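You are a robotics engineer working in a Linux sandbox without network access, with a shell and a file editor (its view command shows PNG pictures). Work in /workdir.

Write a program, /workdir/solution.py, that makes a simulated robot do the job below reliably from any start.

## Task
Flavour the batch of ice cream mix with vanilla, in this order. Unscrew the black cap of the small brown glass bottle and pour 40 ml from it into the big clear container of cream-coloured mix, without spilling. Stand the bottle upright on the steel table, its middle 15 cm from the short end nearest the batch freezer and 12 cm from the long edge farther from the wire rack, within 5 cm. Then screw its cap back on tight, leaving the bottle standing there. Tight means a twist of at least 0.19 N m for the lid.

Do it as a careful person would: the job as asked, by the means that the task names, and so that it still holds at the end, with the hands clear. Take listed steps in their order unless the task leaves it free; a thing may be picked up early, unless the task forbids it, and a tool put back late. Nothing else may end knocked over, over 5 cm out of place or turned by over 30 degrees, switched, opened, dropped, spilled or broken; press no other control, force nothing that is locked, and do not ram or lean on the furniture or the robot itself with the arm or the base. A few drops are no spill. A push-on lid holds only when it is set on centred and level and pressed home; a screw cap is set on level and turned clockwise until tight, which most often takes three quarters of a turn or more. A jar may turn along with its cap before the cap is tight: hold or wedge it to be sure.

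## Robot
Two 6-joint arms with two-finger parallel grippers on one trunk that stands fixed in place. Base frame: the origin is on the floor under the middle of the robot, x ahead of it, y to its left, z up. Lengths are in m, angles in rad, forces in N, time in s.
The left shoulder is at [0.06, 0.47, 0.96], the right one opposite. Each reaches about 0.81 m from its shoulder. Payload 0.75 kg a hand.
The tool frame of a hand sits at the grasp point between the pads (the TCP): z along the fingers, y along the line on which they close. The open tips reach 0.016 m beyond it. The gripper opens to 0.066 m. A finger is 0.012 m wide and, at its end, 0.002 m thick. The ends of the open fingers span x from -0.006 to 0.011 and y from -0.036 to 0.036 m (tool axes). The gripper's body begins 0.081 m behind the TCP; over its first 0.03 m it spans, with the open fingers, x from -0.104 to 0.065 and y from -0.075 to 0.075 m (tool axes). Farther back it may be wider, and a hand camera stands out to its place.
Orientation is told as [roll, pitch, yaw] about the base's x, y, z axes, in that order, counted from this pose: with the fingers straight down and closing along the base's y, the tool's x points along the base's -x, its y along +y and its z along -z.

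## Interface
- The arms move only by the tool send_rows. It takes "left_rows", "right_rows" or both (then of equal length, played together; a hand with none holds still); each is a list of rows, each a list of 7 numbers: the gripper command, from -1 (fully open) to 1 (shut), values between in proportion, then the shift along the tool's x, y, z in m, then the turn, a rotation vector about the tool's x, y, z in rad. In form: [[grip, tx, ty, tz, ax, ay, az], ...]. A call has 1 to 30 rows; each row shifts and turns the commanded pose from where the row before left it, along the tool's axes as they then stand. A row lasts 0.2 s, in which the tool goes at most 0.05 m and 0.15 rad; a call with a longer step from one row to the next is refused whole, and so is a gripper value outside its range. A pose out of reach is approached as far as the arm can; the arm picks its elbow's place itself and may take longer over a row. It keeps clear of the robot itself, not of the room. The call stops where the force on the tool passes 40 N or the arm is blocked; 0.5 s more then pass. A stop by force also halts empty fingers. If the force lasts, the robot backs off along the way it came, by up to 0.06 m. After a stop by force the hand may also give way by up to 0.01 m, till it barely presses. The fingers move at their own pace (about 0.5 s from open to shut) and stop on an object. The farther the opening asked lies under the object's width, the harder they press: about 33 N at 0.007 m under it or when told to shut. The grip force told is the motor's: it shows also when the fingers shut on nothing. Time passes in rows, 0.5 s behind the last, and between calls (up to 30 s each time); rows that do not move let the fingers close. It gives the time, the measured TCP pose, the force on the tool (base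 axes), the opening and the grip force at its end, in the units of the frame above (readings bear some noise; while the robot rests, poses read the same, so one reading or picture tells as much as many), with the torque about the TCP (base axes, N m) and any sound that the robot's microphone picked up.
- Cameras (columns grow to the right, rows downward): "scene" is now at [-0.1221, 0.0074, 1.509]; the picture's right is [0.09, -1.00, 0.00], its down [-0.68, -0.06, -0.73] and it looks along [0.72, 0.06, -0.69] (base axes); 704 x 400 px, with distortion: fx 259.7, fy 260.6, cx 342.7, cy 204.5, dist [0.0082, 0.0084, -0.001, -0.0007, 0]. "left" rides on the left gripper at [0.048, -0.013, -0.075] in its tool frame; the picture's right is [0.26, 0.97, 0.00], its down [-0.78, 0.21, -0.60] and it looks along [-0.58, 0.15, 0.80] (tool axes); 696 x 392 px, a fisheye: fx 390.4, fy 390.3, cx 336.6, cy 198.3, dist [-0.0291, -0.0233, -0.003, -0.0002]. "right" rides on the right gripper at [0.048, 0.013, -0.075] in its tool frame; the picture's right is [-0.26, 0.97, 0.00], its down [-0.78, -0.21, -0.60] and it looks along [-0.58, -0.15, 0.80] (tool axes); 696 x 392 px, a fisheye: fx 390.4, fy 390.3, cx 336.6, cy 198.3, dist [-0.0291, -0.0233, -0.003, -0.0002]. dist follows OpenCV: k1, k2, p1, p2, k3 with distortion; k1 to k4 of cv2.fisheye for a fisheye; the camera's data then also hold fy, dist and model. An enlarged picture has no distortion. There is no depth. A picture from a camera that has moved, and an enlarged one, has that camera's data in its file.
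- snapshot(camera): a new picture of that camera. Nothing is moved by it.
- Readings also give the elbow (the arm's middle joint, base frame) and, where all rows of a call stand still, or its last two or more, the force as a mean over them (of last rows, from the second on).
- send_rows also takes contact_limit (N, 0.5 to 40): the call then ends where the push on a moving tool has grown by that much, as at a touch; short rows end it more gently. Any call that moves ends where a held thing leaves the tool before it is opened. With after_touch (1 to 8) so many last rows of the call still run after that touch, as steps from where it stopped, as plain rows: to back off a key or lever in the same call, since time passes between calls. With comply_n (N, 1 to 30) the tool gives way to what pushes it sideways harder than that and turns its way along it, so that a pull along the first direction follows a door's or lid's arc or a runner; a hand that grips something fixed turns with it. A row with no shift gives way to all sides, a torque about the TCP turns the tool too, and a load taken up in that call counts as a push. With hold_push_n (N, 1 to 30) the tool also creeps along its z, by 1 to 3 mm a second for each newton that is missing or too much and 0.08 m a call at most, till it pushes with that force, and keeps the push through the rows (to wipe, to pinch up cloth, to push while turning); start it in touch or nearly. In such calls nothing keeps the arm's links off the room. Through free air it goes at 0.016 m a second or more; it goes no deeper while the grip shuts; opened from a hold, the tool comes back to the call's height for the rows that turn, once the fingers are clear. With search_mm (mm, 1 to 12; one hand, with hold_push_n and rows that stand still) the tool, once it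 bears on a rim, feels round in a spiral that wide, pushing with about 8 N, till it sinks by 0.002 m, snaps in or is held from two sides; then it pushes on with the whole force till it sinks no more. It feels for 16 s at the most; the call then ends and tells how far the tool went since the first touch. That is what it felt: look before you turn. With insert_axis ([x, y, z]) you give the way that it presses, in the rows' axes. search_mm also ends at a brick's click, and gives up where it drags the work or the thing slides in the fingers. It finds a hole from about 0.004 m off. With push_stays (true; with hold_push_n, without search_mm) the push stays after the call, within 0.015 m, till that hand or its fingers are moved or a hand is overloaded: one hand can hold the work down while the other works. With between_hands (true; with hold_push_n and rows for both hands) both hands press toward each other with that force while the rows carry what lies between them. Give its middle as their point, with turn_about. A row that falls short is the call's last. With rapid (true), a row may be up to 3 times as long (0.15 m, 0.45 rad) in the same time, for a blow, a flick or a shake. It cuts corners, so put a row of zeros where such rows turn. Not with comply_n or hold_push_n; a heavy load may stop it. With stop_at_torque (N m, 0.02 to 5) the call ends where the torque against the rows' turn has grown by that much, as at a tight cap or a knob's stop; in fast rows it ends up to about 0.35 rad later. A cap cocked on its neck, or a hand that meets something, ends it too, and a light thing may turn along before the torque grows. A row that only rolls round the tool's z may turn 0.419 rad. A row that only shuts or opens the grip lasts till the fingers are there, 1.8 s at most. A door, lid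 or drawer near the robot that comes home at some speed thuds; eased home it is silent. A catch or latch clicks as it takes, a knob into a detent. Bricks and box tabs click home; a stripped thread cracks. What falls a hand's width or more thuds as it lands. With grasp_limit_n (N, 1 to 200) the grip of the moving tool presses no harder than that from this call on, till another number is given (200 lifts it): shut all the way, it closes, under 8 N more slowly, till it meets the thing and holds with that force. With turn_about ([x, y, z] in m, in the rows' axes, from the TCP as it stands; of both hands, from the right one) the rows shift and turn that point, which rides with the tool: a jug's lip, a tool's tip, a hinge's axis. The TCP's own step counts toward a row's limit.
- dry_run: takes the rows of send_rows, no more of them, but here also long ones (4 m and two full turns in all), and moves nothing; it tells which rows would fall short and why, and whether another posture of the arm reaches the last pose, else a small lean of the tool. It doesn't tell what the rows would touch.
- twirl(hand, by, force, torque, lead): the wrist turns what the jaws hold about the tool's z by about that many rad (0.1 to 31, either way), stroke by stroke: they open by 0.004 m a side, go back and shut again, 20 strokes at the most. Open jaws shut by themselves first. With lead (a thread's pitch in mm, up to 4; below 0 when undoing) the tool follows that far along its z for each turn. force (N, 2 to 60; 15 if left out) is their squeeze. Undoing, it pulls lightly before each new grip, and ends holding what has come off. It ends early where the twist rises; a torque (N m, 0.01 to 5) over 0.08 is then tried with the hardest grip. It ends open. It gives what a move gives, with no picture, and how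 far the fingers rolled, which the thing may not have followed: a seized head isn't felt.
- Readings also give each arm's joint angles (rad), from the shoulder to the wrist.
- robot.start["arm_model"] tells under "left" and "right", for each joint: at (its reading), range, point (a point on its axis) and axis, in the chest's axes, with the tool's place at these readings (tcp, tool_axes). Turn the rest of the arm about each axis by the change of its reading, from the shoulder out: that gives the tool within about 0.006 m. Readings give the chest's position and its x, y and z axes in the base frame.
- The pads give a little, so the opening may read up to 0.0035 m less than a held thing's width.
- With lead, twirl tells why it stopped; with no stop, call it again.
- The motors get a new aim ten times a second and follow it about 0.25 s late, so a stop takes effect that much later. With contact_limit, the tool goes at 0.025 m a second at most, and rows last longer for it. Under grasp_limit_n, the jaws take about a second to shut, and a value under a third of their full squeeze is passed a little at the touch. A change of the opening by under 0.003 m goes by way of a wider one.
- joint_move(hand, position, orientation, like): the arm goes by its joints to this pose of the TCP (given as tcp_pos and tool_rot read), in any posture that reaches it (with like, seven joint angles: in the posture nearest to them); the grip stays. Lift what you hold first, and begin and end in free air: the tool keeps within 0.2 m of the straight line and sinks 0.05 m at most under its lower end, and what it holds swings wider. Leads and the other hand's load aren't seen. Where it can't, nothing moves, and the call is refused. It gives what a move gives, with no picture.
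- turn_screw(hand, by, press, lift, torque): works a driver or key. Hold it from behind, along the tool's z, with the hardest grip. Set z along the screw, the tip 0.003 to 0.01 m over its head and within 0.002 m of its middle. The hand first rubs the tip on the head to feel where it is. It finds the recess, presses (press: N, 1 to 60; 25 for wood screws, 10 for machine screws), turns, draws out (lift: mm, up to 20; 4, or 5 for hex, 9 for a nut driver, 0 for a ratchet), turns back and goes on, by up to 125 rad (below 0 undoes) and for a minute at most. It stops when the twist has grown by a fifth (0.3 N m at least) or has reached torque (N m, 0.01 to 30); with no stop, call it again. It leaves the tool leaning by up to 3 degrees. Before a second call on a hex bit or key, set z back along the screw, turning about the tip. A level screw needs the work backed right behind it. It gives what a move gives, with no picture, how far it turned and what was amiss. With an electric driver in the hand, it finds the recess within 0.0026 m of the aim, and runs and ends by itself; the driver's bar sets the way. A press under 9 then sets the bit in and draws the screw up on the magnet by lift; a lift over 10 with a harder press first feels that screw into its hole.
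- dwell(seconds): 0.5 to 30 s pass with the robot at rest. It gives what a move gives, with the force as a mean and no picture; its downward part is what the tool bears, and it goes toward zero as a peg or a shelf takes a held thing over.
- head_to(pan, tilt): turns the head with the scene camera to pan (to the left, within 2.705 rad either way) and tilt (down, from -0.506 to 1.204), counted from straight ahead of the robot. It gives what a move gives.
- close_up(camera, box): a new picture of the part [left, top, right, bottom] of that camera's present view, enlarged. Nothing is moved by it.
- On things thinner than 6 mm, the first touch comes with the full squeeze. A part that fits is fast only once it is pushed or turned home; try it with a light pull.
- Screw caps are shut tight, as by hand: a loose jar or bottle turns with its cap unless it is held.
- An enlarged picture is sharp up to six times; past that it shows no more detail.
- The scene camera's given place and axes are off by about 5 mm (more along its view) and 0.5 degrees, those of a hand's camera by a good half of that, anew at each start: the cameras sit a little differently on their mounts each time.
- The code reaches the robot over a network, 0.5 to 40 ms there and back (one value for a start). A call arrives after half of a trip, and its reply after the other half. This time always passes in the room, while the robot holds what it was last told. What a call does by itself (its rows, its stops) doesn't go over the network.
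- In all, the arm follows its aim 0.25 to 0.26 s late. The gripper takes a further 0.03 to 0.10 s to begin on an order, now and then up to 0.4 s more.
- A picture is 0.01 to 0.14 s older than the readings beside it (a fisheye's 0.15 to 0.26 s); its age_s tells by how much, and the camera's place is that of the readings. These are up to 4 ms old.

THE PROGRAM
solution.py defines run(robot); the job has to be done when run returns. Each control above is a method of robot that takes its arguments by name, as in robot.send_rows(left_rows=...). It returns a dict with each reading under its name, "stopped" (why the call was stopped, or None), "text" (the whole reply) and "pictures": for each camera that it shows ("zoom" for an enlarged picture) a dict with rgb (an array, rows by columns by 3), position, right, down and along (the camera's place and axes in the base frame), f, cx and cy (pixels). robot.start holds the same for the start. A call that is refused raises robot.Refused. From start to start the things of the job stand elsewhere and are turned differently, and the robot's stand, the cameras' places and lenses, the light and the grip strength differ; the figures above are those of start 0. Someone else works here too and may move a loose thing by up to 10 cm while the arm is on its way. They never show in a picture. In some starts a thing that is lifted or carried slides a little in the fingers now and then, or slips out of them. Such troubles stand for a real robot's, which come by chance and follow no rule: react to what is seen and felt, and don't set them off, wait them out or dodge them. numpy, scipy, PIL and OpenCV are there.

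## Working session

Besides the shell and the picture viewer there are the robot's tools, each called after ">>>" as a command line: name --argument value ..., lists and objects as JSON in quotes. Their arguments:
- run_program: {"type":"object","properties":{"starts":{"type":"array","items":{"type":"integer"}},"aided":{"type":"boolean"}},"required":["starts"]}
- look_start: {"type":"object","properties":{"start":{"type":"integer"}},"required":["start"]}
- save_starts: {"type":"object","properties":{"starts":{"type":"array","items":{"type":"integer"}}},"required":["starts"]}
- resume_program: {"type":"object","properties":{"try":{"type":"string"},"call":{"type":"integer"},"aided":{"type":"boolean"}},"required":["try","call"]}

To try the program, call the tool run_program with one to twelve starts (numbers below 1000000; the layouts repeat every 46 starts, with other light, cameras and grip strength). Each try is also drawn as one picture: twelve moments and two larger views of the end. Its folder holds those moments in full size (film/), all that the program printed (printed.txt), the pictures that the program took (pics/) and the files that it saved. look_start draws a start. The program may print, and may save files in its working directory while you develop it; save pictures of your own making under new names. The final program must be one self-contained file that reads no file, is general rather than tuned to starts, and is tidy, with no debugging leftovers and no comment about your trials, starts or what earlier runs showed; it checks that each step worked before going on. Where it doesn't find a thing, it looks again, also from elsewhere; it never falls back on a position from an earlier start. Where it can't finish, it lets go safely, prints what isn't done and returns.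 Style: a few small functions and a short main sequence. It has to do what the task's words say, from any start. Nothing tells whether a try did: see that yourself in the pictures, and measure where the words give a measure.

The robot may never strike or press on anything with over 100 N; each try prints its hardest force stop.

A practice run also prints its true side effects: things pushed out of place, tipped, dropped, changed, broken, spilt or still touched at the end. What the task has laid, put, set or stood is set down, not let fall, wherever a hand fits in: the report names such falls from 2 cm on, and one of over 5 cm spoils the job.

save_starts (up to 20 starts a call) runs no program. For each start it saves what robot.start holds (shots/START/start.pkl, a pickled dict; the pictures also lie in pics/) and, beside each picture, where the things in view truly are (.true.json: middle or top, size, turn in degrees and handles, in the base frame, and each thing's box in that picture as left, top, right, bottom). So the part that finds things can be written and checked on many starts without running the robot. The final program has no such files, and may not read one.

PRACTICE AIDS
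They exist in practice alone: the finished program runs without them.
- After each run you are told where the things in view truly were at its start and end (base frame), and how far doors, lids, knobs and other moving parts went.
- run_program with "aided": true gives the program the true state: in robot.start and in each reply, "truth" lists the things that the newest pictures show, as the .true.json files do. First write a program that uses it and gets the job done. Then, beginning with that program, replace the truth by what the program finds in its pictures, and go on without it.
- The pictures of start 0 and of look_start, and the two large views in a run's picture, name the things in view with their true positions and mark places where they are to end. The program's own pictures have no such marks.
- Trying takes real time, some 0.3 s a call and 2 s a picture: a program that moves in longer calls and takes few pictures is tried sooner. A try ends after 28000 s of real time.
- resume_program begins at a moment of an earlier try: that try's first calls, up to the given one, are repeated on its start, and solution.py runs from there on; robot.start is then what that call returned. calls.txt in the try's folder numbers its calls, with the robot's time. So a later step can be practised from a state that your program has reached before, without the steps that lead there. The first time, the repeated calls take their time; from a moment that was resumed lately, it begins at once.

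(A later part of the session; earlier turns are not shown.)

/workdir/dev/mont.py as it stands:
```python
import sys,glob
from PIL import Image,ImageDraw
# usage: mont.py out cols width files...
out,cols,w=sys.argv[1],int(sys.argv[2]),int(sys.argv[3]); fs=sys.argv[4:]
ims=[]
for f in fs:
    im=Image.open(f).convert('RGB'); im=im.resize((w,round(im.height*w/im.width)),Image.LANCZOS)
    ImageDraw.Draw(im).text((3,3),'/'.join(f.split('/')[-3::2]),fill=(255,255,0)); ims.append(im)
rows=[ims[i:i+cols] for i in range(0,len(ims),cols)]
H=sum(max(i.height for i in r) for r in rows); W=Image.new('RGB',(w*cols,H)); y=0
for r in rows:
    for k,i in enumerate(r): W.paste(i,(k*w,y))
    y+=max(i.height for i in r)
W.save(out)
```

```bash
cd /workdir && cat src/e_arm.py; cat solution.py; cat dev/vis.py
```

```text
# ---------------------------------------------------------------- the arms

UPPER_ARM, FOREARM, HAND, ELBOW_OFFSET = .3059, .300, .1997, .1974
FINGERS_DOWN = np.diag([-1.0, 1, -1])
STICTION = np.array([.0015, .014, 0, .006, .006, .006, .010])      # each joint's lag, either way
OPEN, AJAR, SHUT = -1.0, -0.3, 1.0


def tool_axes(yaw, pitch):
    """Fingers pointing toward yaw and pitch below the level, the camera underneath."""
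    return turned(UP * yaw) @ turned([0, pitch - np.pi / 2, 0]) @ FINGERS_DOWN


def difference(start, end):
    return np.r_[end[0] - start[0], Rotation.from_matrix(end[1] @ start[1].T).as_rotvec()]


class Arm:
    """One arm with its camera. A pose is (position, axes) of the tool."""

    def __init__(self, robot, side, readings):
        self.robot, self.side, self.readings = robot, side, readings
        self.sign = 1 if side == "right" else -1
        self.shoulder = np.array([.06, -.47 * self.sign, .96])
        self.grip, self.slack = OPEN, np.zeros(7)
        self.lens = robot.start["pictures"][side]
        self.mount = mount_error(self.lens, self.sign)

    def read(self, name):
        return np.array(self.readings[f"{self.side}_{name}"])

    def pose(self):
        return self.read("tcp_pos"), Rotation.from_euler("xyz", self.read("tool_rot")).as_matrix() @ FINGERS_DOWN

    def outward(self, point):
        return bearing(point - self.shoulder)

    def forward(self, q):
        base = turned(UP * self.sign * q[0])
        forearm = base @ turned([0, q[1] + q[3], 0])
        axes = forearm @ Rotation.from_euler("ZYZ", q[4:] * [self.sign, 1, self.sign]).as_matrix()
        upper = base @ turned([0, q[1] + ELBOW_OFFSET, 0])
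        return self.shoulder + UPPER_ARM * upper[:, 2] + FOREARM * forearm[:, 2] + HAND * axes[:, 2], axes

    def inverse(self, pose):
        """Joint angles for a pose, with the forearm twisted least."""
        wrist = pose[0] - HAND * pose[1][:, 2] - self.shoulder
        span, slope = np.linalg.norm(wrist), np.arctan2(np.hypot(*wrist[:2]), wrist[2])
        upper, lower = [np.arccos(np.clip((a * a + span * span - b * b) / (2 * a * span), -1, 1))
                        for a, b in ((UPPER_ARM, FOREARM), (FOREARM, UPPER_ARM))]
        hand = (turned(UP * bearing(wrist)) @ turned([0, slope + lower, 0])).T @ pose[1]
        twist = np.arctan(hand[1, 2] / hand[0, 2]) if abs(hand[2, 2]) < 1 - 1e-6 else 0.0
        hand = turned(-UP * twist) @ hand
        bend, roll = np.arctan2(hand[0, 2], hand[2, 2]), np.arctan2(hand[1, 0], hand[1, 1])
        return [self.sign * bearing(wrist), slope - upper - ELBOW_OFFSET, 0.0,
                upper + lower + ELBOW_OFFSET, self.sign * twist, bend, self.sign * roll]

    def send(self, rows, **options):
        """Play rows of shifts and turns; tells whether they were stopped."""
        for i in range(0, len(rows), 30):
            batch = [[self.grip, *map(float, row)] for row in rows[i:i + 30]]
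            self.readings.update(self.robot.send_rows(**{f"{self.side}_rows": batch}, **options))
            if self.readings["stopped"]:
                self.slack = np.zeros(7)
                return True
        return False

    def set_grip(self, grip):
        self.grip = grip
        self.send(np.zeros((2, 6)))
        return float(self.read("grip_width"))

    def follow(self, poses, pace=.02):
        """Go along straight lines through the poses."""
        (position, axes), rows = self.pose(), []
        for end in poses:
            turn = Rotation.from_matrix(axes.T @ end[1]).as_rotvec()
            count = int(max(np.linalg.norm(end[0] - position) / pace, np.linalg.norm(turn) / .12)) + 1
            for _ in range(count):
                rows.append([*((end[0] - position) @ axes / count), *(turn / count)])
                axes = axes @ turned(turn / count)
            position = end[0]
        return self.send(rows)

    def nudge(self, pose, pace=.02):
        """One move toward the pose, longer by the lag of each joint that has to reverse."""
        q, scale = self.read("joint angles"), np.repeat([1, .15], 3)
        jacobian = np.array([difference(self.forward(q), self.forward(q + 1e-5 * e)) * 1e5
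                             for e in np.eye(7)]).T
        scaled = jacobian * scale[:, None]
        wanted = np.linalg.solve(scaled.T @ scaled + .012 ** 2 * np.eye(7),
                                 scaled.T @ (difference(self.pose(), pose) * scale))
        moving = np.abs(wanted) > [.0008, .0012, 1, .002, .005, .004, .005]
        take_up = np.where(moving, np.sign(wanted) * STICTION - self.slack, 0)
        extra = jacobian @ take_up
        if self.follow([(pose[0] + extra[:3], turned(extra[3:]) @ pose[1])], pace):
            return True
        left_over = np.where(np.abs(wanted) < .03, wanted - (self.read("joint angles") - q), np.sign(wanted))
        self.slack = np.clip(self.slack + take_up + left_over, -STICTION, STICTION)
        return False

    def settle(self, pose, within=.0012, pace=.02):
        """Bring the tool to the pose despite sag and friction."""
        for _ in range(8):
            error = difference(self.pose(), pose)
            if np.linalg.norm(error[:3]) < within and np.linalg.norm(error[3:]) < 10 * within:
                return
            if self.nudge(pose, pace):
                raise Trouble(f"the {self.side} arm was stopped: {self.readings['stopped']}")
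        if np.linalg.norm(self.pose()[0] - pose[0]) > .01 + within:
            raise Trouble(f"the {self.side} arm does not get where it should")

    def swing(self, pose):
        """Go to the pose by the joints."""
        before = self.read("joint angles")
        angles = Rotation.from_matrix(pose[1] @ FINGERS_DOWN).as_euler("xyz")
        self.readings.update(self.robot.joint_move(
            hand=self.side, position=pose[0].tolist(), orientation=angles.tolist(),
            like=[float(q) for q in self.inverse(pose)]))
        self.slack = np.sign(self.read("joint angles") - before) * STICTION
        if self.readings["stopped"]:
            raise Trouble(f"the {self.side} arm was stopped: {self.readings['stopped']}")

    def shift(self, offset, within=.004, pace=.02):
        position, axes = self.pose()
        self.settle((position + offset, axes), within, pace)

    def touch_down(self, path, depth):
        """Lower the tool along path(height) till it stops following; tells the height reached.

        Height 0 is where the touch is expected, and it is sought down to -depth.
        """
        base, up = path(0)[0], unit(path(.01)[0] - path(0)[0])
        heights, lags = [(self.pose()[0] - base) @ up], [0.0]
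        while heights[-1] > -depth and not self.nudge(path(heights[-1] - .004), pace=.0025):
            heights.append((self.pose()[0] - base) @ up)
            sunk = heights[-2] - heights[-1]
            lags.append(lags[-1] + .004 - sunk if sunk < .0015 else 0.0)
            if lags[-1] > (.006 if heights[-1] < .004 else .014):
                self.send([[*(up @ self.pose()[1] * lags[-1] * .7), 0, 0, 0]])
                break
        return (self.pose()[0] - base) @ up

    def placed(self, pic):
        pic, (position, axes) = mounted(pic, self.sign, self.mount), self.pose()
        return dict(pic, position=position + axes @ pic["position"],
                    **{k: axes @ pic[k] for k in ("right", "down", "along")})

    def picture(self, shape, foot, axis, margin):
        return self.placed(enlarge(self.robot, self.side, self.placed(self.lens), shape, foot, axis, margin))
import sys; sys.path.insert(0,'/workdir/dev')
from vis import *
def show(L,robot,tag):
    r=robot.snapshot(camera='scene') if tag else {}
    y=[t['yaw'] for t in r.get('truth',[]) if t['name'] in('lid','vanilla extract bottle') and t['centre'][1]<.3]
    print('q7',L.joints()[6],'T',L.r['left_wrist_torque'][2],'RT',L.r['right_wrist_torque'][2],'z',L.now()[0][2],y,{k:v for k,v in extra(L.r).items() if 'allow' not in k and k!='t' and v})
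def run(robot):
    R,L=resume(robot,OFF0); R.grip=1; L.grip=1
    show(L,robot,1)
    for i in range(24):
        L.rows([[1,0,0,0,0,0,.0125]]*2); show(L,robot,i%3==2)
    print('back')
    for i in range(24):
        L.rows([[1,0,0,0,0,0,-.0125]]*2); show(L,robot,i%3==2)
import numpy as np, cv2, json
from scipy import ndimage as ndi
from scipy.optimize import least_squares
from lib import *
def load(f):
    P={k:(np.array(v) if isinstance(v,list) else v) for k,v in json.load(open(f[:-4]+'.json')).items()}
    P['rgb']=cv2.imread(f)[:,:,::-1].copy(); return P
def frame(axis):
    z=unit(axis); x=unit(np.cross([0.3,0.9,0.1] if abs(z[1])<.8 else [1,0,0],z)); return np.c_[x,np.cross(z,x),z]
def densify(profile,ds=0.0008,da=0.02):
    """(r, z, normal angle) samples along a lathe profile, fanned at convex corners"""
    P=np.array(profile,float); out=[]; prev=None
    for a,b in zip(P[:-1],P[1:]):
        ang=np.arctan2(-(b-a)[0],(b-a)[1])
        if prev is not None and ang>prev+1e-6:
            out+=[(*a,t) for t in np.arange(prev,ang,da)]
        n=max(1,int(np.linalg.norm(b-a)/ds))
        out+=[(*(a+(b-a)*(i+.5)/n),ang) for i in range(n)]; prev=ang
    return np.array(out)
def outline(profile,C):
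    """points and normals (own frame) of a lathe shape's silhouette seen from C"""
    S=densify(profile); r,z,a=S.T; nr,nz=np.cos(a),np.sin(a)
    c=(nr*r+nz*(z-C[2]))/(np.maximum(nr,1e-6)*np.hypot(C[0],C[1])+1e-12); ok=np.abs(c)<1
    r,z,nr,nz,c=[np.tile(v[ok],2) for v in (r,z,nr,nz,c)]
    phi=np.arctan2(C[1],C[0])+np.arccos(c)*np.repeat([1,-1],ok.sum())
    X=np.c_[r*np.cos(phi),r*np.sin(phi),z]; N=np.c_[nr*np.cos(phi),nr*np.sin(phi),nz]
    P=np.array(profile); d=X-C; d/=np.linalg.norm(d,axis=1)[:,None]
    Q=(X+N*0.0004)[:,None]+d[:,None]*np.linspace(-.12,.12,121)[None,:,None]
    inside=np.hypot(Q[...,0],Q[...,1])<np.interp(Q[...,2],P[:,1]+1e-9*np.arange(len(P)),P[:,0],left=-1,right=-1)
    keep=~inside.any(1)
    return X[keep],N[keep]
def draw(P,pts,out,scale=1,col=(0,255,0),img=None):
    im=cv2.resize(P['rgb'][:,:,::-1].copy(),None,fx=scale,fy=scale,interpolation=cv2.INTER_CUBIC) if img is None else img
    for u,v in pts:
        if abs(u)<5000 and abs(v)<5000: cv2.circle(im,(int(round((u+.5)*scale-.5)),int(round((v+.5)*scale-.5))),1,col,-1)
    if out: cv2.imwrite(out,im)
    return im
BODY=[(0,0),(.027,0),(.0287,.001),(.0295,.003),(.0295,.083),(.0290,.0868),(.0272,.091),(.0239,.095),(.0142,.1066),(.0123,.1095),(.0115,.113),(.0115,.1174),(.0144,.1177),(.0144,.1191),(.0115,.1194)]
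BOTTLE=BODY+[(.0115,.123),(.0146,.123),(.0146,.137),(.0137,.138),(0,.138)]
def rays(P,uv):
    uv=np.asarray(uv,float)
    a=(uv[...,0]-P['cx'])/P['f']; b=(uv[...,1]-P['cy'])/P.get('fy',P['f'])
    if P.get('model')=='fisheye':
        rd=np.hypot(a,b)+1e-12; th=rd.copy(); k=P['dist']
        for _ in range(12): th=rd/(1+k[0]*th**2+k[1]*th**4+k[2]*th**6+k[3]*th**8)
        a,b=a*np.tan(th)/rd,b*np.tan(th)/rd
    elif 'dist' in P:
        a,b=np.moveaxis(cv2.undistortPoints(np.stack([a,b],-1).reshape(-1,1,2),np.eye(3),np.array(P['dist'],float)).reshape(uv.shape),-1,0)
    d=P['along']+a[...,None]*P['right']+b[...,None]*P['down']
    return d/np.linalg.norm(d,axis=-1,keepdims=True)
def tones(P,sigma=0.9):
    return cv2.GaussianBlur(np.log(P['rgb'].astype(np.float32)+22),(0,0),sigma)
def sample(img,uv):
    return cv2.remap(img,uv[...,0].astype(np.float32),uv[...,1].astype(np.float32),cv2.INTER_LINEAR,borderMode=cv2.BORDER_REPLICATE)
def contour(P,profile,pos,axis,spacing=3):
    F=frame(axis); X,N=outline(profile,F.T@(P['position']-pos))
    X=X@F.T+pos; N=N@F.T; uv=project(P,X)
    n=project(P,X+N*1e-4)-uv; n/=np.linalg.norm(n,axis=1)[:,None]
    h,w=P['rgb'].shape[:2]
    ok=(uv>3).all(1)&(uv<[w-4,h-4]).all(1)
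    i=np.flatnonzero(ok); i=i[np.unique(np.floor(uv[i]/spacing),axis=0,return_index=True)[1]]
    return X[i],uv[i],n[i]
def motions(P,X,uv,pivot,axis):
    F=frame(axis); D=[np.broadcast_to(e,X.shape) for e in np.eye(3)]+[np.cross(F[:,k],X-pivot) for k in (0,1)]
    return np.stack([(project(P,X+d*1e-5)-uv)/1e-5 for d in D],-1)
def edge_strength(T,uv,n,offs):
    """signed step (outside brighter is positive) and colour step across the normal at each offset"""
    t=np.c_[-n[:,1],n[:,0]]
    pts=uv[:,None]+n[:,None]*offs[None,:,None]
    d=sum(sample(T,pts+t[:,None]*k+n[:,None])-sample(T,pts+t[:,None]*k-n[:,None]) for k in (-1.5,0,1.5))/3
    return np.linalg.norm(d,axis=-1)*np.where(d.sum(-1)>0,1,.5)/1.73
def coarse(P,T,profile,pos,axis,reach,depth,tilts=(0,)):
    view=unit(pos+axis*profile[-1][1]/2-P['position']); V=frame(view); px=P['f']/np.linalg.norm(pos+axis*profile[-1][1]/2-P['position'])
    st=max(2.5/px,reach/16); g=np.arange(-reach,reach+1e-9,st)
    G=cv2.GaussianBlur(T.mean(2),(0,0),st*px*.45); gx=cv2.Sobel(G,cv2.CV_32F,1,0)/8; gy=cv2.Sobel(G,cv2.CV_32F,0,1)/8
    m=np.hypot(gx,gy); k=1/(m+0.03); gx,gy=gx*k,gy*k
    D=np.array(np.meshgrid(g,g)).reshape(2,-1).T@V[:,:2].T
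    best=(-9,pos,axis); mid=profile[-1][1]/2
    for dz in depth:
        for t in tilts:
            ax=rv(view*t)@axis; p=pos+view*dz+(axis-ax)*mid
            X,uv,n=contour(P,profile,p,ax,5)
            if len(X)<10: continue
            q=project(P,X[None]+D[:,None]); a,b=sample(gx,q),sample(gy,q)
            inside=(q>0).all(-1)&(q<P['rgb'].shape[1::-1]).all(-1)
            al=a*n[:,0]+b*n[:,1]; ac=np.abs(a*n[:,1]-b*n[:,0])
            s=np.where(inside,np.clip(np.maximum(al,-.5*al)-ac,0,1),0.15).mean(1); i=s.argmax()
            if s[i]>best[0]: best=(s[i],p+D[i],ax)
    return best
def refine(P,T,profile,pos,axis,sig_pos=0.02,sig_tilt=0.06,axis0=None,sig_z=None):
    pos0=pos.copy(); axis0=axis if axis0 is None else axis0; mid=profile[-1][1]/2
    for w in (7,5,4,3,2.5,2,2):
        X,uv,n=contour(P,profile,pos,axis)
        if len(X)<10: return pos,axis,0
        offs=np.arange(-w,w+.01,.25); E=edge_strength(T,uv,n,offs)
        peak=np.zeros_like(E); peak[:,1:-1]=(E[:,1:-1]>=E[:,:-2])&(E[:,1:-1]>=E[:,2:])
        i=(peak*E/(E+.1)*np.exp(-.5*(offs/w)**2)).argmax(1); e=(E*peak)[np.arange(len(i)),i]; r=offs[i]
        wt=e**2/(e**2+.06**2); F=frame(axis); pivot=pos+axis*mid
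        J=np.einsum('ij,ijk->ik',n,motions(P,X,uv,pivot,axis))
        pr=1/np.array([sig_pos,sig_pos,sig_z or sig_pos,sig_tilt,sig_tilt])**2*3
        x0=np.r_[pos0-pos,np.cross(axis,axis0)@F[:,:2]]; x=np.zeros(5)
        for _ in range(8):
            k=wt/(1+((r-J@x)/(w/4))**2)**2
            x=np.linalg.solve(J.T@(J*k[:,None])+np.diag(pr),J.T@(k*r)+pr*x0)
        axis=rv(F[:,:2]@x[3:])@axis; pos=pivot+x[:3]-axis*mid
    return pos,axis,float(np.mean((np.abs(r-J@x)<1.2)&(e>.04)))
def fit(P,profile,pos,axis=UP,reach=0.015,depth=(-.012,-.006,0,.006,.012),tilts=(-.06,0,.06),**kw):
    T=tones(P); s,p,a=coarse(P,T,profile,np.asarray(pos,float),axis,reach,depth,tilts)
    return refine(P,T,profile,p,a,axis0=axis,**kw)
def hand_zoom(robot,cam,P,X,half):
    u,v=project(P,X); h=half*P['f']/np.linalg.norm(X-P['position'])
    return robot.close_up(camera=cam,box=[float(max(0,u-h)),float(max(0,v-h)),float(min(695,u+h)),float(min(391,v+h))])['pictures']['zoom']
FINGER=np.array([[0.0199,0.0544,-0.036],[0.0085,0.0333,0.0175],[-0.0016,0.033,0.0167],[-0.0178,0.0372,-0.0315]])
def mounted(P,h,off):
    s=1 if h=='right' else -1
    al=unit([-.5767,-.1526*s,.8026]); ri=np.array([-.2558*s,.9667,0]); ri=unit(ri-al*(ri@al)); Q=rv(off[3:])
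    return dict(P,position=np.array([.0483,.0126*s,-.0746])+off[:3],right=Q@ri,down=Q@np.cross(al,ri),along=Q@al)
def calibrate(P,h):
    F=FINGER; segs=[(F[0],F[1],.35,14),(F[1],F[2],.12,8),(F[2],F[3],.1,14)]
    X=np.vstack([p+(q-p)*np.linspace(a,.9,n)[:,None] for p,q,a,n in segs]); Tn=np.vstack([np.tile(q-p,(n,1)) for p,q,a,n in segs])
    X=np.vstack([X,X*[1,-1,1]]); Tn=np.vstack([Tn,-Tn*[1,-1,1]])
    off=np.zeros(6); C=mounted(P,h,off); t=project(C,X+Tn*1e-3)-project(C,X); t/=np.linalg.norm(t,axis=1)[:,None]; n=np.c_[-t[:,1],t[:,0]]
    g=np.arange(-.009,.0091,.0007); D=np.array(np.meshgrid(g,g,g)).reshape(3,-1).T; q=project(C,X[None]-D[:,None]); G=tones(P).mean(2)
    off[:3]=D[np.clip(sample(G,q+n*3)-sample(G,q-n*3),-.5,.5).mean(1).argmax()]
    G=cv2.GaussianBlur(P['rgb'].mean(2).astype(np.float32),(0,0),.8)
    for w in (4,3,2):
        uv=project(mounted(P,h,off),X); o=np.arange(-w,w+.01,.2); pts=uv[:,None]+n[:,None]*o[None,:,None]
        E=sample(G,pts+n[:,None])-sample(G,pts-n[:,None]); e=uv+n*o[E.argmax(1),None]; wt=E.max(1)>8
        r=least_squares(lambda x:np.r_[((project(mounted(P,h,x),X)-e)*n).sum(1)*wt,x/np.repeat([.003,.002],3)*.5],off,loss='soft_l1',f_scale=.5,x_scale=1e-3); off=r.x
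    return off,float(np.mean(wt&(np.abs(r.fun[:-6])<.8)))
def view(s,P=None):
    """hand picture with the calibrated camera, placed by the read tool pose"""
    P=P or s.robot.snapshot(camera=s.h)['pictures'][s.h]
    C=mounted(P,s.h,s.off); p,R=s.now()
    return dict(C,position=p+R@C['position'],right=R@C['right'],down=R@C['down'],along=R@C['along'])
Arm.view=view
def mkarm(robot,h,off=None):
    a=Arm(robot,h)
    if off is None: a.off,q=calibrate(robot.start['pictures'][h],h); print(h,'cal',f3(a.off*1000,1),q)
    else: a.off=np.array(off)/1000
    return a
import pickle
_n=[0]
def dbg(P,prof,p,a,tag=''):
    _n[0]+=1; draw(P,contour(P,prof,p,a,5)[1],f'd{_n[0]:02d}{tag}.png')
    pickle.dump((P,prof,p,a),open(f'd{_n[0]:02d}{tag}.pkl','wb'))
def tr(r,*names):
    for t in r.get('truth',[]):
        if t['name'] in names and t['centre'][1]<.45: print('   TRUE',t['name'][:7],t['centre'],'yaw',t['yaw'],'tilt',t['tilt'],{k:v for k,v in t.items() if k not in('name','centre','yaw','tilt','size','foot_top_z')})
def peek(robot,X,half=.08):
    r=robot.snapshot(camera='scene'); tr(r,'lid','vanilla extract bottle')
    return zoom_on(robot,'scene',np.asarray(X),half,r['pictures']['scene'])
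def resume(robot,offs):
    robot.start=robot.dwell(seconds=.5); return [mkarm(robot,h,o) for h,o in zip(('right','left'),offs)]
def extra(r): return {k:v for k,v in r.items() if not k.startswith(('left_','right_','chest','head','text','truth','pictures'))}
OFF0=([-3.8, -2.8, 4.6, 2.8, -1.3, 7.0],[-0.6, 0.4, 1.5, 0.8, 1.5, -3.1])
def held_volume(theta,wall=.002,floor=.003,lip=.135):
    P=np.array(BODY[3:11]+[(.0115,lip)]); z=np.arange(floor,lip,.0002)+.0001
    r=np.interp(z,P[:,1],P[:,0])-wall; r0=r[-1]
    x=np.clip(((lip-z)/np.tan(theta)-r0)/r,-1,1)
    return float((r*r*(np.arccos(-x)+x*np.sqrt(1-x*x))).sum()*.0002*1e6)
```

>>> resume_program --try "019_start0" --call 101 --aided true

```text
start 0: the program ran to its end; ended at 126 s after 66 calls; force stops 0; side effects: vanilla extract is still touched; vanilla extract/cap is still touched; picture: runs/023_start0/film.png
truly, at the start (base frame, m): vanilla extract bottle middle [0.321, 0.051, 0.957], turned -145.0 degrees; clear mix container middle [0.545, -0.095, 1.032], turned 95.0 degrees; big white pail middle [0.45, 0.421, 1.007], turned -20.0 degrees; tall white ice cream tub middle [0.45, 0.421, 1.027], turned -90.0 degrees; white tasting spoon middle [0.471, 0.661, 0.951], turned -50.0 degrees; soap pump middle [0.479, 0.2, 1.066], slid to -0.0 (shut 0.0, open 0.013); white tasting spoon middle [0.48, 0.678, 0.946], turned -58.0 degrees; caramel-stained tasting spoon middle [0.491, 0.686, 0.943], turned -66.0 degrees; tub of tasting spoons middle [0.49, 0.688, 0.946], turned -90.0 degrees; lilac hand soap middle [0.475, 0.203, 0.965], turned 2.0 degrees; lid middle [0.321, 0.051, 1.021], turned -145.0 degrees; lid middle [0.745, 0.528, 1.183], turned -80.0 degrees
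truly, at the end (base frame, m): vanilla extract bottle middle [0.318, 0.049, 0.958], turned -144.0 degrees; clear mix container middle [0.545, -0.095, 1.032], turned 95.0 degrees; lid middle [0.318, 0.05, 1.021], turned -53.0 degrees; lilac hand soap middle [0.475, 0.203, 0.965], turned 2.0 degrees; soap pump middle [0.479, 0.2, 1.066], slid to -0.0 (shut 0.0, open 0.013); big white pail middle [0.45, 0.421, 1.007], turned -20.0 degrees; tall white ice cream tub middle [0.45, 0.421, 1.027], turned -90.0 degrees
truly, parts that move: soap pump slides from 0 (shut) to 13 (open) mm: -0 at the start, -0 to -0 on the way, -0 at the end
q7 -1.899 T -0.36 RT 0.21 z 1.0195 [-145.0, -83.0] {}
q7 -1.901 T -0.04 RT 0.04 z 1.0196 [] {}
q7 -1.906 T 0.2 RT -0.11 z 1.0195 [] {}
q7 -1.909 T 0.43 RT -0.32 z 1.0195 [-145.0, -84.0] {}
q7 -1.927 T 0.67 RT -0.59 z 1.0195 [] {}
q7 -1.953 T 0.61 RT -0.59 z 1.0195 [] {}
q7 -1.981 T 0.62 RT -0.59 z 1.0198 [-145.0, -84.0] {}
q7 -2.005 T 0.62 RT -0.62 z 1.0198 [] {}
q7 -2.047 T 0.48 RT -0.43 z 1.0199 [] {}
q7 -2.063 T 0.55 RT -0.52 z 1.02 [-145.0, -84.0] {}
q7 -2.094 T 0.45 RT -0.45 z 1.0201 [] {}
q7 -2.121 T 0.46 RT -0.36 z 1.0201 [] {}
q7 -2.142 T 0.41 RT -0.46 z 1.0201 [-145.0, -83.0] {}
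q7 -2.166 T 0.48 RT -0.53 z 1.0202 [] {}
q7 -2.185 T 0.53 RT -0.52 z 1.0202 [] {}
q7 -2.211 T 0.56 RT -0.45 z 1.0202 [-144.0, -83.0] {}
q7 -2.234 T 0.49 RT -0.49 z 1.0203 [] {}
q7 -2.267 T 0.5 RT -0.41 z 1.0204 [] {}
q7 -2.285 T 0.72 RT -0.58 z 1.0204 [-144.0, -83.0] {}
q7 -2.323 T 0.42 RT -0.43 z 1.0205 [] {}
q7 -2.344 T 0.46 RT -0.46 z 1.0205 [] {}
q7 -2.382 T 0.24 RT -0.3 z 1.0206 [-144.0, -83.0] {}
q7 -2.407 T 0.34 RT -0.34 z 1.0207 [] {}
q7 -2.426 T 0.41 RT -0.35 z 1.0207 [] {}
q7 -2.443 T 0.5 RT -0.41 z 1.0207 [-144.0, -83.0] {}
back
q7 -2.442 T 0.1 RT -0.18 z 1.0207 [] {}
q7 -2.436 T -0.12 RT 0.0 z 1.0207 [] {}
q7 -2.428 T -0.33 RT 0.13 z 1.0208 [-144.0, -82.0] {}
q7 -2.407 T -0.41 RT 0.31 z 1.0208 [] {}
q7 -2.379 T -0.44 RT 0.28 z 1.0208 [] {}
q7 -2.358 T -0.43 RT 0.3 z 1.0208 [-144.0, -79.0] {}
q7 -2.328 T -0.4 RT 0.26 z 1.0208 [] {}
q7 -2.306 T -0.4 RT 0.29 z 1.0207 [] {}
q7 -2.281 T -0.44 RT 0.41 z 1.0206 [-144.0, -75.0] {}
q7 -2.258 T -0.42 RT 0.32 z 1.0206 [] {}
q7 -2.231 T -0.37 RT 0.3 z 1.0206 [] {}
q7 -2.206 T -0.38 RT 0.3 z 1.0205 [-144.0, -71.0] {}
q7 -2.18 T -0.33 RT 0.25 z 1.0204 [] {}
q7 -2.154 T -0.32 RT 0.25 z 1.0205 [] {}
q7 -2.124 T -0.29 RT 0.25 z 1.0205 [-144.0, -67.0] {}
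q7 -2.094 T -0.28 RT 0.2 z 1.0203 [] {}
q7 -2.068 T -0.24 RT 0.14 z 1.0204 [] {}
q7 -2.039 T -0.23 RT 0.15 z 1.0204 [-144.0, -62.0] {}
q7 -2.019 T -0.22 RT 0.2 z 1.0204 [] {}
q7 -1.99 T -0.12 RT 0.12 z 1.0205 [] {}
q7 -1.96 T -0.14 RT 0.1 z 1.0205 [-144.0, -58.0] {}
q7 -1.937 T -0.11 RT 0.1 z 1.0206 [] {}
q7 -1.906 T -0.12 RT 0.11 z 1.0205 [] {}
q7 -1.883 T -0.05 RT 0.03 z 1.0205 [-144.0, -53.0] {}
```

```bash
cd /workdir && cat dev/lib.py; cat last par; ls runs
```

```text
import numpy as np, cv2
from scipy.spatial.transform import Rotation as Rot
UP=np.array([0,0,1.]); TZ=0.89
R0=np.diag([-1.,1,-1])
SH={'left':np.array([.06,.47,.96]),'right':np.array([.06,-.47,.96])}
def rv(v): return Rot.from_rotvec(v).as_matrix()
def unit(v): v=np.asarray(v,float); return v/np.linalg.norm(v)
def pose(r,h):
    return np.array(r[h+'_tcp_pos']), Rot.from_euler('xyz',r[h+'_tool_rot']).as_matrix()@R0
def radial(h,p):
    d=np.asarray(p)[:2]-SH[h][:2]; return np.arctan2(d[1],d[0])
def toolR(yaw,pitch,roll=0):
    """pitch: below horizontal (pi/2 = straight down)"""
    return rv([0,0,yaw])@rv([0,pitch-np.pi/2,0])@R0@rv([0,0,roll])
def truth(r,name):
    return [t for t in r.get('truth',[]) if t['name']==name]
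def f3(v,n=3): return np.round(np.asarray(v,float),n).tolist()
class Arm:
    def __init__(s,robot,h):
        s.robot=robot; s.h=h; s.grip=-1; s.r=robot.start
        s.cp,s.cR=pose(s.r,h)
    def now(s): return pose(s.r,s.h)
    def rows(s,rows,**kw):
        s.r=s.robot.send_rows(**{s.h+'_rows':[[float(x) for x in r] for r in rows]},**kw)
        if s.r['stopped']: print('  STOP',s.h,s.r['stopped'])
        return s.r
    def path(s,poses,step=0.03,turn=0.12,frm=None,**kw):
        p,R=frm or s.now(); rows=[]
        for p1,R1 in poses:
            w=Rot.from_matrix(R.T@R1).as_rotvec()
            n=max(1,int(np.ceil(max(np.linalg.norm(p1-p)/step,np.linalg.norm(w)/turn))))
            d=(p1-p)/n
            for i in range(n):
                rows.append([s.grip,*(R.T@d),*(w/n)]); R=R@rv(w/n)
            p=p1
        for i in range(0,len(rows),30):
            s.rows(rows[i:i+30],**kw)
            if s.r['stopped']: break
        return s.r
    def go(s,p,R=None,**kw):
        p=np.asarray(p,float)
        if R is None: R=s.now()[1]
        s.path([(p,R)],**kw); s.rep(p,R); return s.r
    def rep(s,p,R):
        q,Q=s.now()
        print(s.h,'t',s.r['t'],'at',f3(q,4),'err mm',f3((q-p)*1000,1),'deg',f3(np.degrees(Rot.from_matrix(Q@R.T).as_rotvec()),1),'q',s.r[s.h+'_joint angles'],'F',s.r[s.h+'_contact_force'],'w',s.r[s.h+'_grip_width'])
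    def setgrip(s,g,n=1,**kw):
        s.grip=g; s.rows([[g,0,0,0,0,0,0]]*n,**kw)
        print(s.h,'grip',s.r[s.h+'_grip_width'],s.r[s.h+'_gripper_force'])
def project(P,X):
    d=np.asarray(X,float)-P['position']
    x,y,z=d@P['right'],d@P['down'],d@P['along']
    if P.get('model')=='fisheye':
        r=np.hypot(x,y); th=np.arctan2(r,z); k=P['dist']
        s=th*(1+k[0]*th**2+k[1]*th**4+k[2]*th**6+k[3]*th**8)/np.maximum(r,1e-9)
        a,b=x*s,y*s
    else:
        a,b=x/z,y/z
        if 'dist' in P:
            k=P['dist']; r2=a*a+b*b; g=1+k[0]*r2+k[1]*r2*r2+k[4]*r2**3
            a,b=a*g+2*k[2]*a*b+k[3]*(r2+2*a*a), b*g+k[2]*(r2+2*b*b)+2*k[3]*a*b
    return np.stack([P['cx']+P['f']*a,P['cy']+P.get('fy',P['f'])*b],-1)
def zoom_on(robot,cam,X,half,P=None):
    P=P or robot.snapshot(camera=cam)['pictures'][cam]
    u,v=project(P,X); h=half*P['f']/np.linalg.norm(X-P['position'])
    return robot.close_up(camera=cam,box=[float(u-h),float(v-h),float(u+h),float(v+h)])
L1,L2,L3,A0=0.3059,0.300,0.1997,0.1974
def ik(h,p,R,near=None):
    w=p-L3*R[:,2]-SH[h]; yaw=np.arctan2(w[1],w[0]); r=np.hypot(w[0],w[1]); d=np.linalg.norm(w)
    if d>L1+L2: return None
    e=np.arctan2(r,w[2]); a=np.arccos((L1*L1+d*d-L2*L2)/(2*L1*d)); b=np.arccos((L2*L2+d*d-L1*L1)/(2*L2*d))
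    q2=e-a-A0; q4=e+b-q2
    F=rv([0,0,yaw])@rv([0,q2+q4,0])
    M=F.T@R
    sg=1 if h=='right' else -1
    out=[]
    for s in (1,-1):
        q6=s*np.arccos(np.clip(M[2,2],-1,1))
        q5=np.arctan2(s*M[1,2],s*M[0,2]) if abs(q6)>1e-3 else 0.
        N=(rv([0,0,q5])@rv([0,q6,0])).T@M
        q7=np.arctan2(N[1,0],N[0,0])
        out.append([sg*yaw,q2,0,q4,sg*q5,q6,sg*q7])
    return min(out,key=lambda q:abs(q[4]))
def jgo(s,p,R,rep=True):
    p=np.asarray(p,float); q=ik(s.h,p,R)
    s.r=s.robot.joint_move(hand=s.h,position=p.tolist(),orientation=Rot.from_matrix(R@R0).as_euler('xyz').tolist(),like=[float(x) for x in q])
    if s.r['stopped']: print('  STOP',s.r['stopped'])
    if rep: print('J',f3(q),end=' '); s.rep(p,R)
Arm.jgo=jgo
def rad(h,d,yaw,z): return SH[h]*[1,1,0]+[d*np.cos(yaw),d*np.sin(yaw),z]
import warnings; warnings.simplefilter('ignore')
BAND=np.array([0.0015,0.014,0,0.006,0.006,0.006,0.010])
def fk(h,q):
    sg=1 if h=='right' else -1
    Z=rv([0,0,sg*q[0]]); F=Z@rv([0,q[1]+q[3],0])
    R=F@rv([0,0,sg*q[4]])@rv([0,q[5],0])@rv([0,0,sg*q[6]])
    return SH[h]+L1*(Z@rv([0,q[1]+A0,0]))[:,2]+L2*F[:,2]+L3*R[:,2],R
def diff(a,b): return np.r_[b[0]-a[0],Rot.from_matrix(b[1]@a[1].T).as_rotvec()]
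def jac(h,q):
    a=fk(h,q); return np.array([diff(a,fk(h,q+1e-5*e))/1e-5 for e in np.eye(7)]).T
def joints(s): return np.array(s.r[s.h+'_joint angles'])
Arm.joints=joints
W=np.array([1,1,1,.15,.15,.15])
def dq_for(h,q,e):
    J=jac(h,q)*W[:,None]
    return np.linalg.solve(J.T@J+0.012**2*np.eye(7),J.T@(e*W))
def jgo(s,p,R,rep=True):
    p=np.asarray(p,float); q=ik(s.h,p,R); q0=s.joints()
    s.r=s.robot.joint_move(hand=s.h,position=p.tolist(),orientation=Rot.from_matrix(R@R0).as_euler('xyz').tolist(),like=[float(x) for x in q])
    s.slack=np.sign(s.joints()-q0)*BAND
    if s.r['stopped']: print('  STOP',s.r['stopped'])
    if rep: print('J',end=' '); s.rep(p,R)
Arm.jgo=jgo
Arm.slack=np.zeros(7)
def step(s,p,R,v=0.02,**kw):
    q=s.joints(); a=s.now(); e=diff(a,(p,R)); dq=dq_for(s.h,q,e)
    move=np.abs(dq)>np.array([.0008,.0012,1,.002,.005,.004,.005])
    extra=np.where(move,np.sign(dq)*BAND-s.slack,0)
    x=jac(s.h,q)@extra
    s.path([(p+x[:3],rv(x[3:])@R)],step=v,**kw)
    got=s.joints()-q
    s.slack=np.clip(s.slack+extra+(dq-got)*(np.abs(dq)<0.03)+(np.abs(dq)>=0.03)*np.sign(dq),-BAND,BAND)
def to(s,p,R,tol=0.0012,atol=0.012,n=8,v=0.02,rep=True,**kw):
    p=np.asarray(p,float); log=[]
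    for i in range(n):
        e=diff(s.now(),(p,R)); log.append(round(float(np.linalg.norm(e[:3]))*1000,1))
        if np.linalg.norm(e[:3])<tol and np.linalg.norm(e[3:])<atol: break
        step(s,p,R,v,**kw)
        if s.r['stopped']: break
    if rep: print(log,end=' '); s.rep(p,R)
Arm.to=to
#!/bin/bash
ls -d /workdir/runs/*/ | tail -${1:-1} | head -1
#!/bin/bash
# run a dev script over the saved starts on both CPUs
s=$1; shift; n=${1:-33}
OMP_NUM_THREADS=1 python3 $s $(seq 0 2 $n) > /tmp/a.txt 2>&1 & OMP_NUM_THREADS=1 python3 $s $(seq 1 2 $n) > /tmp/b.txt 2>&1; wait; cat /tmp/a.txt /tmp/b.txt | sort -n
002_start1
004_start0
005_start0
006_start5
007_start31
008_start0
009_start0
010_start0
011_start0
012_start0
013_start0
014_start0
015_start0
016_start0
017_start0
018_start0
019_start0
020_start0
021_start0
022_start1
022_start6
023_start0
```

```bash
cd /workdir && ls runs/016_start0 runs/016_start0/pics | head -120; tail -40 runs/016_start0/printed.txt | cut -c1-260; ls pics | tail -30
```

```text
runs/016_start0:
calls.txt
film
film.png
pics
printed.txt
solution.py

runs/016_start0/pics:
094_zoom.json
094_zoom.png
098_left.json
098_left.png
099_zoom.json
099_zoom.png
104_scene.json
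104_scene.png
105_zoom.json
105_zoom.png
116_scene.json
116_scene.png
118_zoom.json
118_zoom.png
123_zoom.json
123_zoom.png
126_zoom.json
126_zoom.png
130_zoom.json
130_zoom.png
133_zoom.json
133_zoom.png
139_zoom.json
139_zoom.png
143_zoom.json
143_zoom.png
146_zoom.json
146_zoom.png
152_zoom.json
152_zoom.png
156_zoom.json
156_zoom.png
159_zoom.json
159_zoom.png
164_zoom.json
164_zoom.png
   TRUE vanilla [0.571, -0.175, 1.267] yaw -157.0 tilt 54 {}
{'stopped': None, 't': 84.6}
[2.0, 2.3] right t 85.6 at [0.5743, -0.1758, 1.2672] err mm [-0.6, -0.0, 2.2] deg [0.3, -0.1, 0.2] q [0.518, 0.148, 0.0, 1.222, 0.012, 0.408, -1.093] F [-12.5, -6.5, -12.8] w 0.055
62 {'stopped': None, 't': 85.6, "right joints allow a turn about the tool's z of": [4.189, -1.92]}
   TRUE vanilla [0.571, -0.176, 1.267] yaw -153.0 tilt 61 {}
{'stopped': None, 't': 88.2}
[2.3, 2.6] right t 88.9 at [0.5751, -0.1771, 1.2672] err mm [0.2, -1.3, 2.2] deg [-0.0, -0.1, -0.1] q [0.517, 0.148, 0.0, 1.218, -0.003, 0.414, -1.15] F [-8.5, -5.9, -7.8] w 0.055
66 {'stopped': None, 't': 88.9, "right joints allow a turn about the tool's z of": [4.189, -1.92]}
   TRUE vanilla [0.572, -0.177, 1.267] yaw -151.0 tilt 65 {}
{'stopped': None, 't': 91.5}
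[2.6, 3.4] right t 92.3 at [0.5752, -0.1765, 1.2683] err mm [0.3, -0.7, 3.3] deg [0.3, -0.3, -0.1] q [0.518, 0.148, 0.0, 1.218, 0.0, 0.407, -1.185] F [4.5, 1.8, 4.8] w 0.055
68 {'stopped': None, 't': 92.3, "right joints allow a turn about the tool's z of": [4.189, -1.745]}
   TRUE vanilla [0.572, -0.177, 1.268] yaw -150.0 tilt 67 {}
{'stopped': None, 't': 94.8}
[3.4, 1.3, 0.9] right t 97.2 at [0.5753, -0.1766, 1.2654] err mm [0.4, -0.8, 0.4] deg [0.5, 0.3, -0.3] q [0.518, 0.15, 0.0, 1.222, -0.005, 0.408, -1.204] F [-13.9, -6.9, -15.1] w 0.055
70 {'stopped': None, 't': 97.2, "right joints allow a turn about the tool's z of": [4.189, -1.745]}
   TRUE vanilla [0.572, -0.176, 1.265] yaw -149.0 tilt 68 {}
{'stopped': None, 't': 99.8}
[1.0, 1.4] right t 100.7 at [0.5752, -0.176, 1.2664] err mm [0.3, -0.2, 1.4] deg [-0.1, -0.2, -0.2] q [0.52, 0.15, 0.0, 1.22, -0.014, 0.408, -1.248] F [-5.6, -2.8, -5.7] w 0.055
72 {'stopped': None, 't': 100.7, "right joints allow a turn about the tool's z of": [4.363, -1.745]}
   TRUE vanilla [0.572, -0.176, 1.266] yaw -148.0 tilt 71 {}
{'stopped': None, 't': 103.2}
[1.4, 0.9] right t 104.0 at [0.575, -0.1753, 1.2657] err mm [0.1, 0.5, 0.7] deg [0.1, -0.0, 0.3] q [0.518, 0.15, 0.0, 1.22, 0.009, 0.408, -1.302] F [5.1, 4.5, 2.2] w 0.055
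74 {'stopped': None, 't': 104.0, "right joints allow a turn about the tool's z of": [4.363, -1.745]}
   TRUE vanilla [0.572, -0.175, 1.265] yaw -146.0 tilt 72 {}
{'stopped': None, 't': 106.6}
[0.9, 4.0, 2.8] right t 109.0 at [0.5748, -0.1747, 1.2636] err mm [-0.1, 1.1, -1.4] deg [-0.3, -0.0, 0.4] q [0.52, 0.15, 0.0, 1.225, 0.009, 0.407, -1.34] F [1.3, 0.6, -10.6] w 0.055
76 {'stopped': None, 't': 109.0, "right joints allow a turn about the tool's z of": [4.363, -1.745]}
   TRUE vanilla [0.571, -0.175, 1.263] yaw -145.0 tilt 74 {}
{'stopped': None, 't': 111.6}
[1.8, 1.0] right t 112.4 at [0.575, -0.1762, 1.2659] err mm [0.1, -0.4, 0.9] deg [-0.1, -0.3, -0.1] q [0.52, 0.148, 0.0, 1.223, -0.009, 0.407, -1.358] F [5.9, 3.7, -5.1] w 0.055
78 {'stopped': None, 't': 112.4, "right joints allow a turn about the tool's z of": [4.363, -1.571]}
   TRUE vanilla [0.571, -0.176, 1.265] yaw -144.0 tilt 76 {}
{'stopped': None, 't': 115.0}
[1.0, 3.3] right t 115.7 at [0.5743, -0.1759, 1.2682] err mm [-0.6, -0.1, 3.2] deg [0.4, -0.2, -0.0] q [0.52, 0.147, 0.0, 1.222, 0.002, 0.407, -1.395] F [5.3, 3.8, -5.9] w 0.055
80 {'stopped': None, 't': 115.7, "right joints allow a turn about the tool's z of": [4.363, -1.571]}
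   TRUE vanilla [0.57, -0.176, 1.267] yaw -143.0 tilt 78 {}
{'stopped': None, 't': 118.3}
[3.3, 3.2] right t 122.0 at [0.574, -0.1776, 1.2665] err mm [-0.9, -1.8, 1.5] deg [-0.2, -0.2, -0.2] q [0.518, 0.145, 0.0, 1.227, -0.007, 0.408, 0.002] F [-8.3, -5.1, -9.7] w 0.0549
[{'name': 'vanilla extract bottle', 'centre': [0.573, -0.18, 1.269], 'size': [0.059, 0.059, 0.135], 'yaw': -178.0, 'tilt': 1, 'foot_top_z': [1.201, 1.337]}, {'name': 'clear mix container', 'centre': [0.545, -0.095, 1.032], 'size': [0.218, 0.245, 0.284], 'yaw':
a.png
b.png
f.png
m.png
m0.png
m1.png
m17.png
m18.png
m2.png
rect.png
unr.png
unr2.png
```

```bash
cd /workdir && cat runs/016_start0/solution.py; cat runs/016_start0/calls.txt | sed -n 112,200p | cut -c1-150; python3 dev/mont.py pics/m.png 3 1500 runs/016_start0/pics/{118,123,126}_zoom.png runs/016_start0/pics/{156,159,164}_zoom.png; ls runs/016_start0/../01[5-8]*/ 
```

```text
import sys; sys.path.insert(0,'/workdir/dev')
from vis import *
def run(robot):
    R,L=resume(robot,OFF0); R.grip=1; L.grip=1
    p,D=L.now(); c=np.array([.32,.05,1.0])
    L.to(p+UP*.02,D,tol=.003); P=L.view(); hand_zoom(robot,'left',P,p-UP*.025,.04)
    L.to(p+UP*.05,D,tol=.003); L.to([.25,.2,1.15],D,tol=.01)
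    peek(robot,c,.05)
    g,G=R.now(); pit=np.radians(12)
    R.to(g+UP*.1,G,tol=.005)
    C=np.array([.545,-.095,0]); yc=radial('right',C); d=np.linalg.norm((C-SH['right'])[:2]); y0=radial('right',g)
    R.to(g*[1,1,0]+UP*1.27,G,tol=.005)
    yaw=yc-np.arcsin(.085/d); T=rad('right',d-.02,yaw,1.265)
    R.jgo(T,toolR(yaw,pit)); R.to(T,toolR(yaw,pit),tol=.003)
    robot.head_to(pan=-.15,tilt=.45)
    S=robot.snapshot(camera='scene')['pictures']['scene']
    for deg in [30,55,62,66,68,70,72,74,76,78,80]:
        R.to(T,toolR(yaw,pit,-np.radians(deg)),tol=.005,atol=.008,n=3,v=.01); print(deg,extra(R.r))
        r=zoom_on(robot,'scene',np.array([.545,-.095,1.2]),.13,S); tr(r,'vanilla extract bottle')
        r=robot.dwell(seconds=2); print(extra(r))
    R.to(T,toolR(yaw,pit,0),tol=.005,n=2)
    r=zoom_on(robot,'scene',np.array([.545,-.095,1.2]),.13,S); print([t for t in r['truth'] if 'mix' in t['name'] or 'vanilla' in t['name']])
112 89.0 s close_up
113 91.5 s dwell
114 92.3 s send_rows
115 92.3 s close_up
116 94.8 s dwell
117 95.7 s send_rows
118 96.5 s send_rows
119 97.2 s send_rows
120 97.2 s close_up
121 99.8 s dwell
122 100.7 s send_rows
123 100.7 s close_up
124 103.2 s dwell
125 104.0 s send_rows
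126 104.0 s close_up
127 106.6 s dwell
128 107.5 s send_rows
129 108.3 s send_rows
130 109.0 s send_rows
131 109.1 s close_up
132 111.6 s dwell
133 112.4 s send_rows
134 112.4 s close_up
135 115.0 s dwell
136 115.7 s send_rows
137 115.8 s close_up
138 118.3 s dwell
139 121.3 s send_rows
140 122.0 s send_rows
141 122.1 s close_up
runs/016_start0/../015_start0/:
calls.txt
film
film.png
pics
printed.txt
solution.py

runs/016_start0/../016_start0/:
calls.txt
film
film.png
pics
printed.txt
solution.py

runs/016_start0/../017_start0/:
calls.txt
film
film.png
pics
printed.txt
solution.py

runs/016_start0/../018_start0/:
calls.txt
film
film.png
pics
printed.txt
solution.py
```

View /workdir/pics/unr2.png

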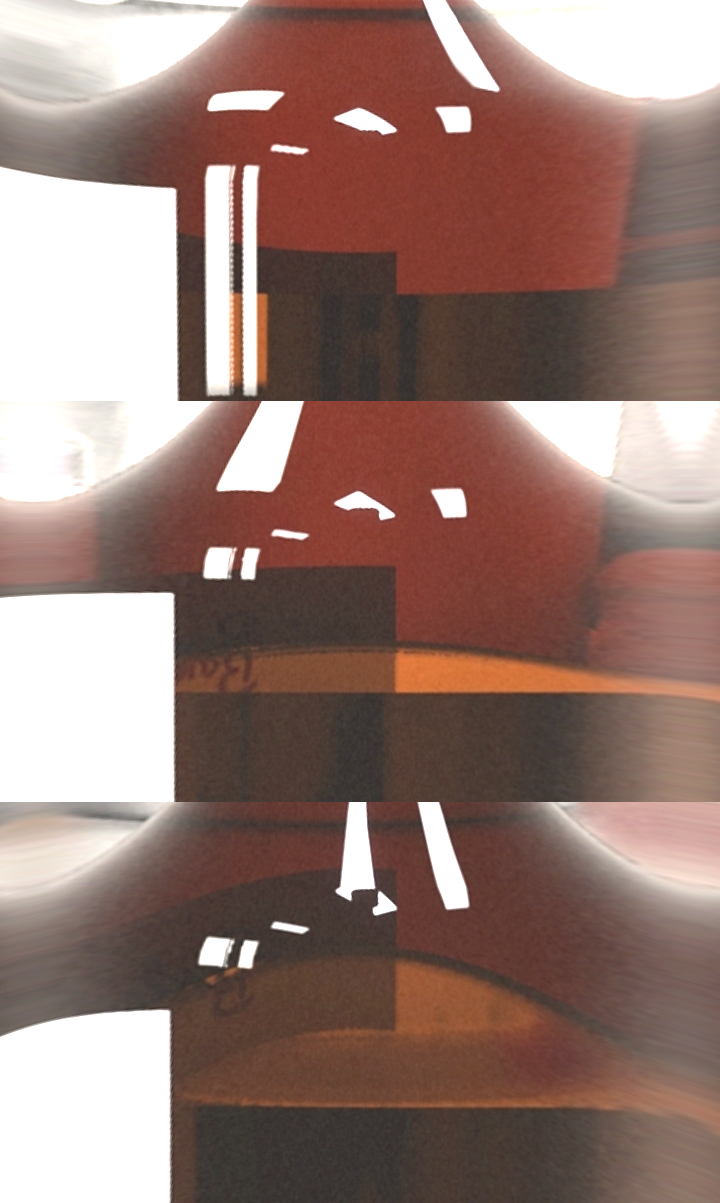

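```bash
cd /workdir && ls runs/01[5789]_start0/pics runs/02[012]*/pics | grep -v json | tr '\n' ' '; cat runs/019_start0/solution.py; python3 dev/mont.py pics/m.png 3 1500 runs/016_start0/pics/094_zoom.png runs/016_start0/pics/098_left.png runs/016_start0/pics/099_zoom.png
```

```text
runs/015_start0/pics: 054_zoom.png 062_left.png 065_scene.png 067_scene.png 069_scene.png 071_scene.png 073_scene.png 075_scene.png 077_scene.png 079_scene.png 082_scene.png 085_scene.png 088_scene.png 089_scene.png 090_zoom.png  runs/017_start0/pics: 166_zoom.png 184_scene.png 188_scene.png 192_scene.png 197_scene.png 198_zoom.png 200_right.png 201_zoom.png 203_right.png 204_zoom.png 206_right.png 207_zoom.png 209_right.png 210_zoom.png  runs/018_start0/pics: 167_zoom.png 171_right.png 172_scene.png 173_zoom.png 176_right.png 177_scene.png 178_zoom.png 181_right.png 182_scene.png 183_zoom.png  runs/019_start0/pics: 095_zoom.png 097_scene.png 099_scene.png 101_scene.png 103_scene.png 105_scene.png 107_scene.png 109_scene.png 111_scene.png 113_scene.png 115_scene.png  runs/020_start0/pics: 095_zoom.png 099_scene.png 101_scene.png 103_scene.png 105_scene.png 107_scene.png 109_scene.png 111_scene.png 117_scene.png 119_scene.png 121_scene.png 123_scene.png 125_scene.png  runs/021_start0/pics: 095_zoom.png 099_scene.png 101_scene.png 105_scene.png 109_scene.png 113_scene.png 115_scene.png 117_scene.png 119_scene.png 121_scene.png 123_scene.png 125_scene.png 127_scene.png 129_scene.png 131_scene.png 133_scene.png 135_scene.png 137_scene.png 139_scene.png 141_scene.png 143_scene.png 145_scene.png 147_scene.png 149_scene.png  runs/022_start1/pics: 000_left.png 000_right.png 000_scene.png 001_zoom.png 002_zoom.png  runs/022_start6/pics: 000_left.png 000_right.png 000_scene.png 001_zoom.png 002_zoom.png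 import sys; sys.path.insert(0,'/workdir/dev')
from vis import *
def show(L,robot,t=True):
    print(f3(L.now()[0],4),'q7',L.joints()[6],'F',L.r['left_contact_force'],'T',L.r['left_wrist_torque'],'w',L.r['left_grip_width'],'RT',L.r['right_wrist_torque'],{k:v for k,v in extra(L.r).items() if 'allow' not in k})
    if t: tr(robot.snapshot(camera='scene'),'lid','vanilla extract bottle')
def run(robot):
    R,L=resume(robot,OFF0); R.grip=1; L.grip=1
    show(L,robot)
    L.rows([[1,0,0,0,0,0,0]]*15,hold_push_n=6); show(L,robot); print(L.r['text'][-900:])
    L.rows([[1,0,0,0,0,0,0]]*10,hold_push_n=6); show(L,robot)
    for i in range(8):
        L.rows([[1,0,0,0,0,0,.12]]*6,hold_push_n=6,stop_at_torque=.25); show(L,robot)
        if L.r['stopped']: print(L.r['text'][:600]); break
```

View /workdir/pics/m.png

```text
read_image /workdir/pics/m.png failed: ret.returncode=1, ret.stderr=b'convert: the picture is 4500x1500 pixels; each side may be at most 4096\n'
```

```bash
cd /workdir && python3 dev/mont.py pics/m.png 3 520 runs/016_start0/pics/094_zoom.png runs/016_start0/pics/098_left.png runs/016_start0/pics/099_zoom.png runs/015_start0/pics/054_zoom.png runs/015_start0/pics/062_left.png runs/017_start0/pics/{200_right,201_zoom,203_right}.png runs/018_start0/pics/171_right.png
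```

```text
(no output)
```

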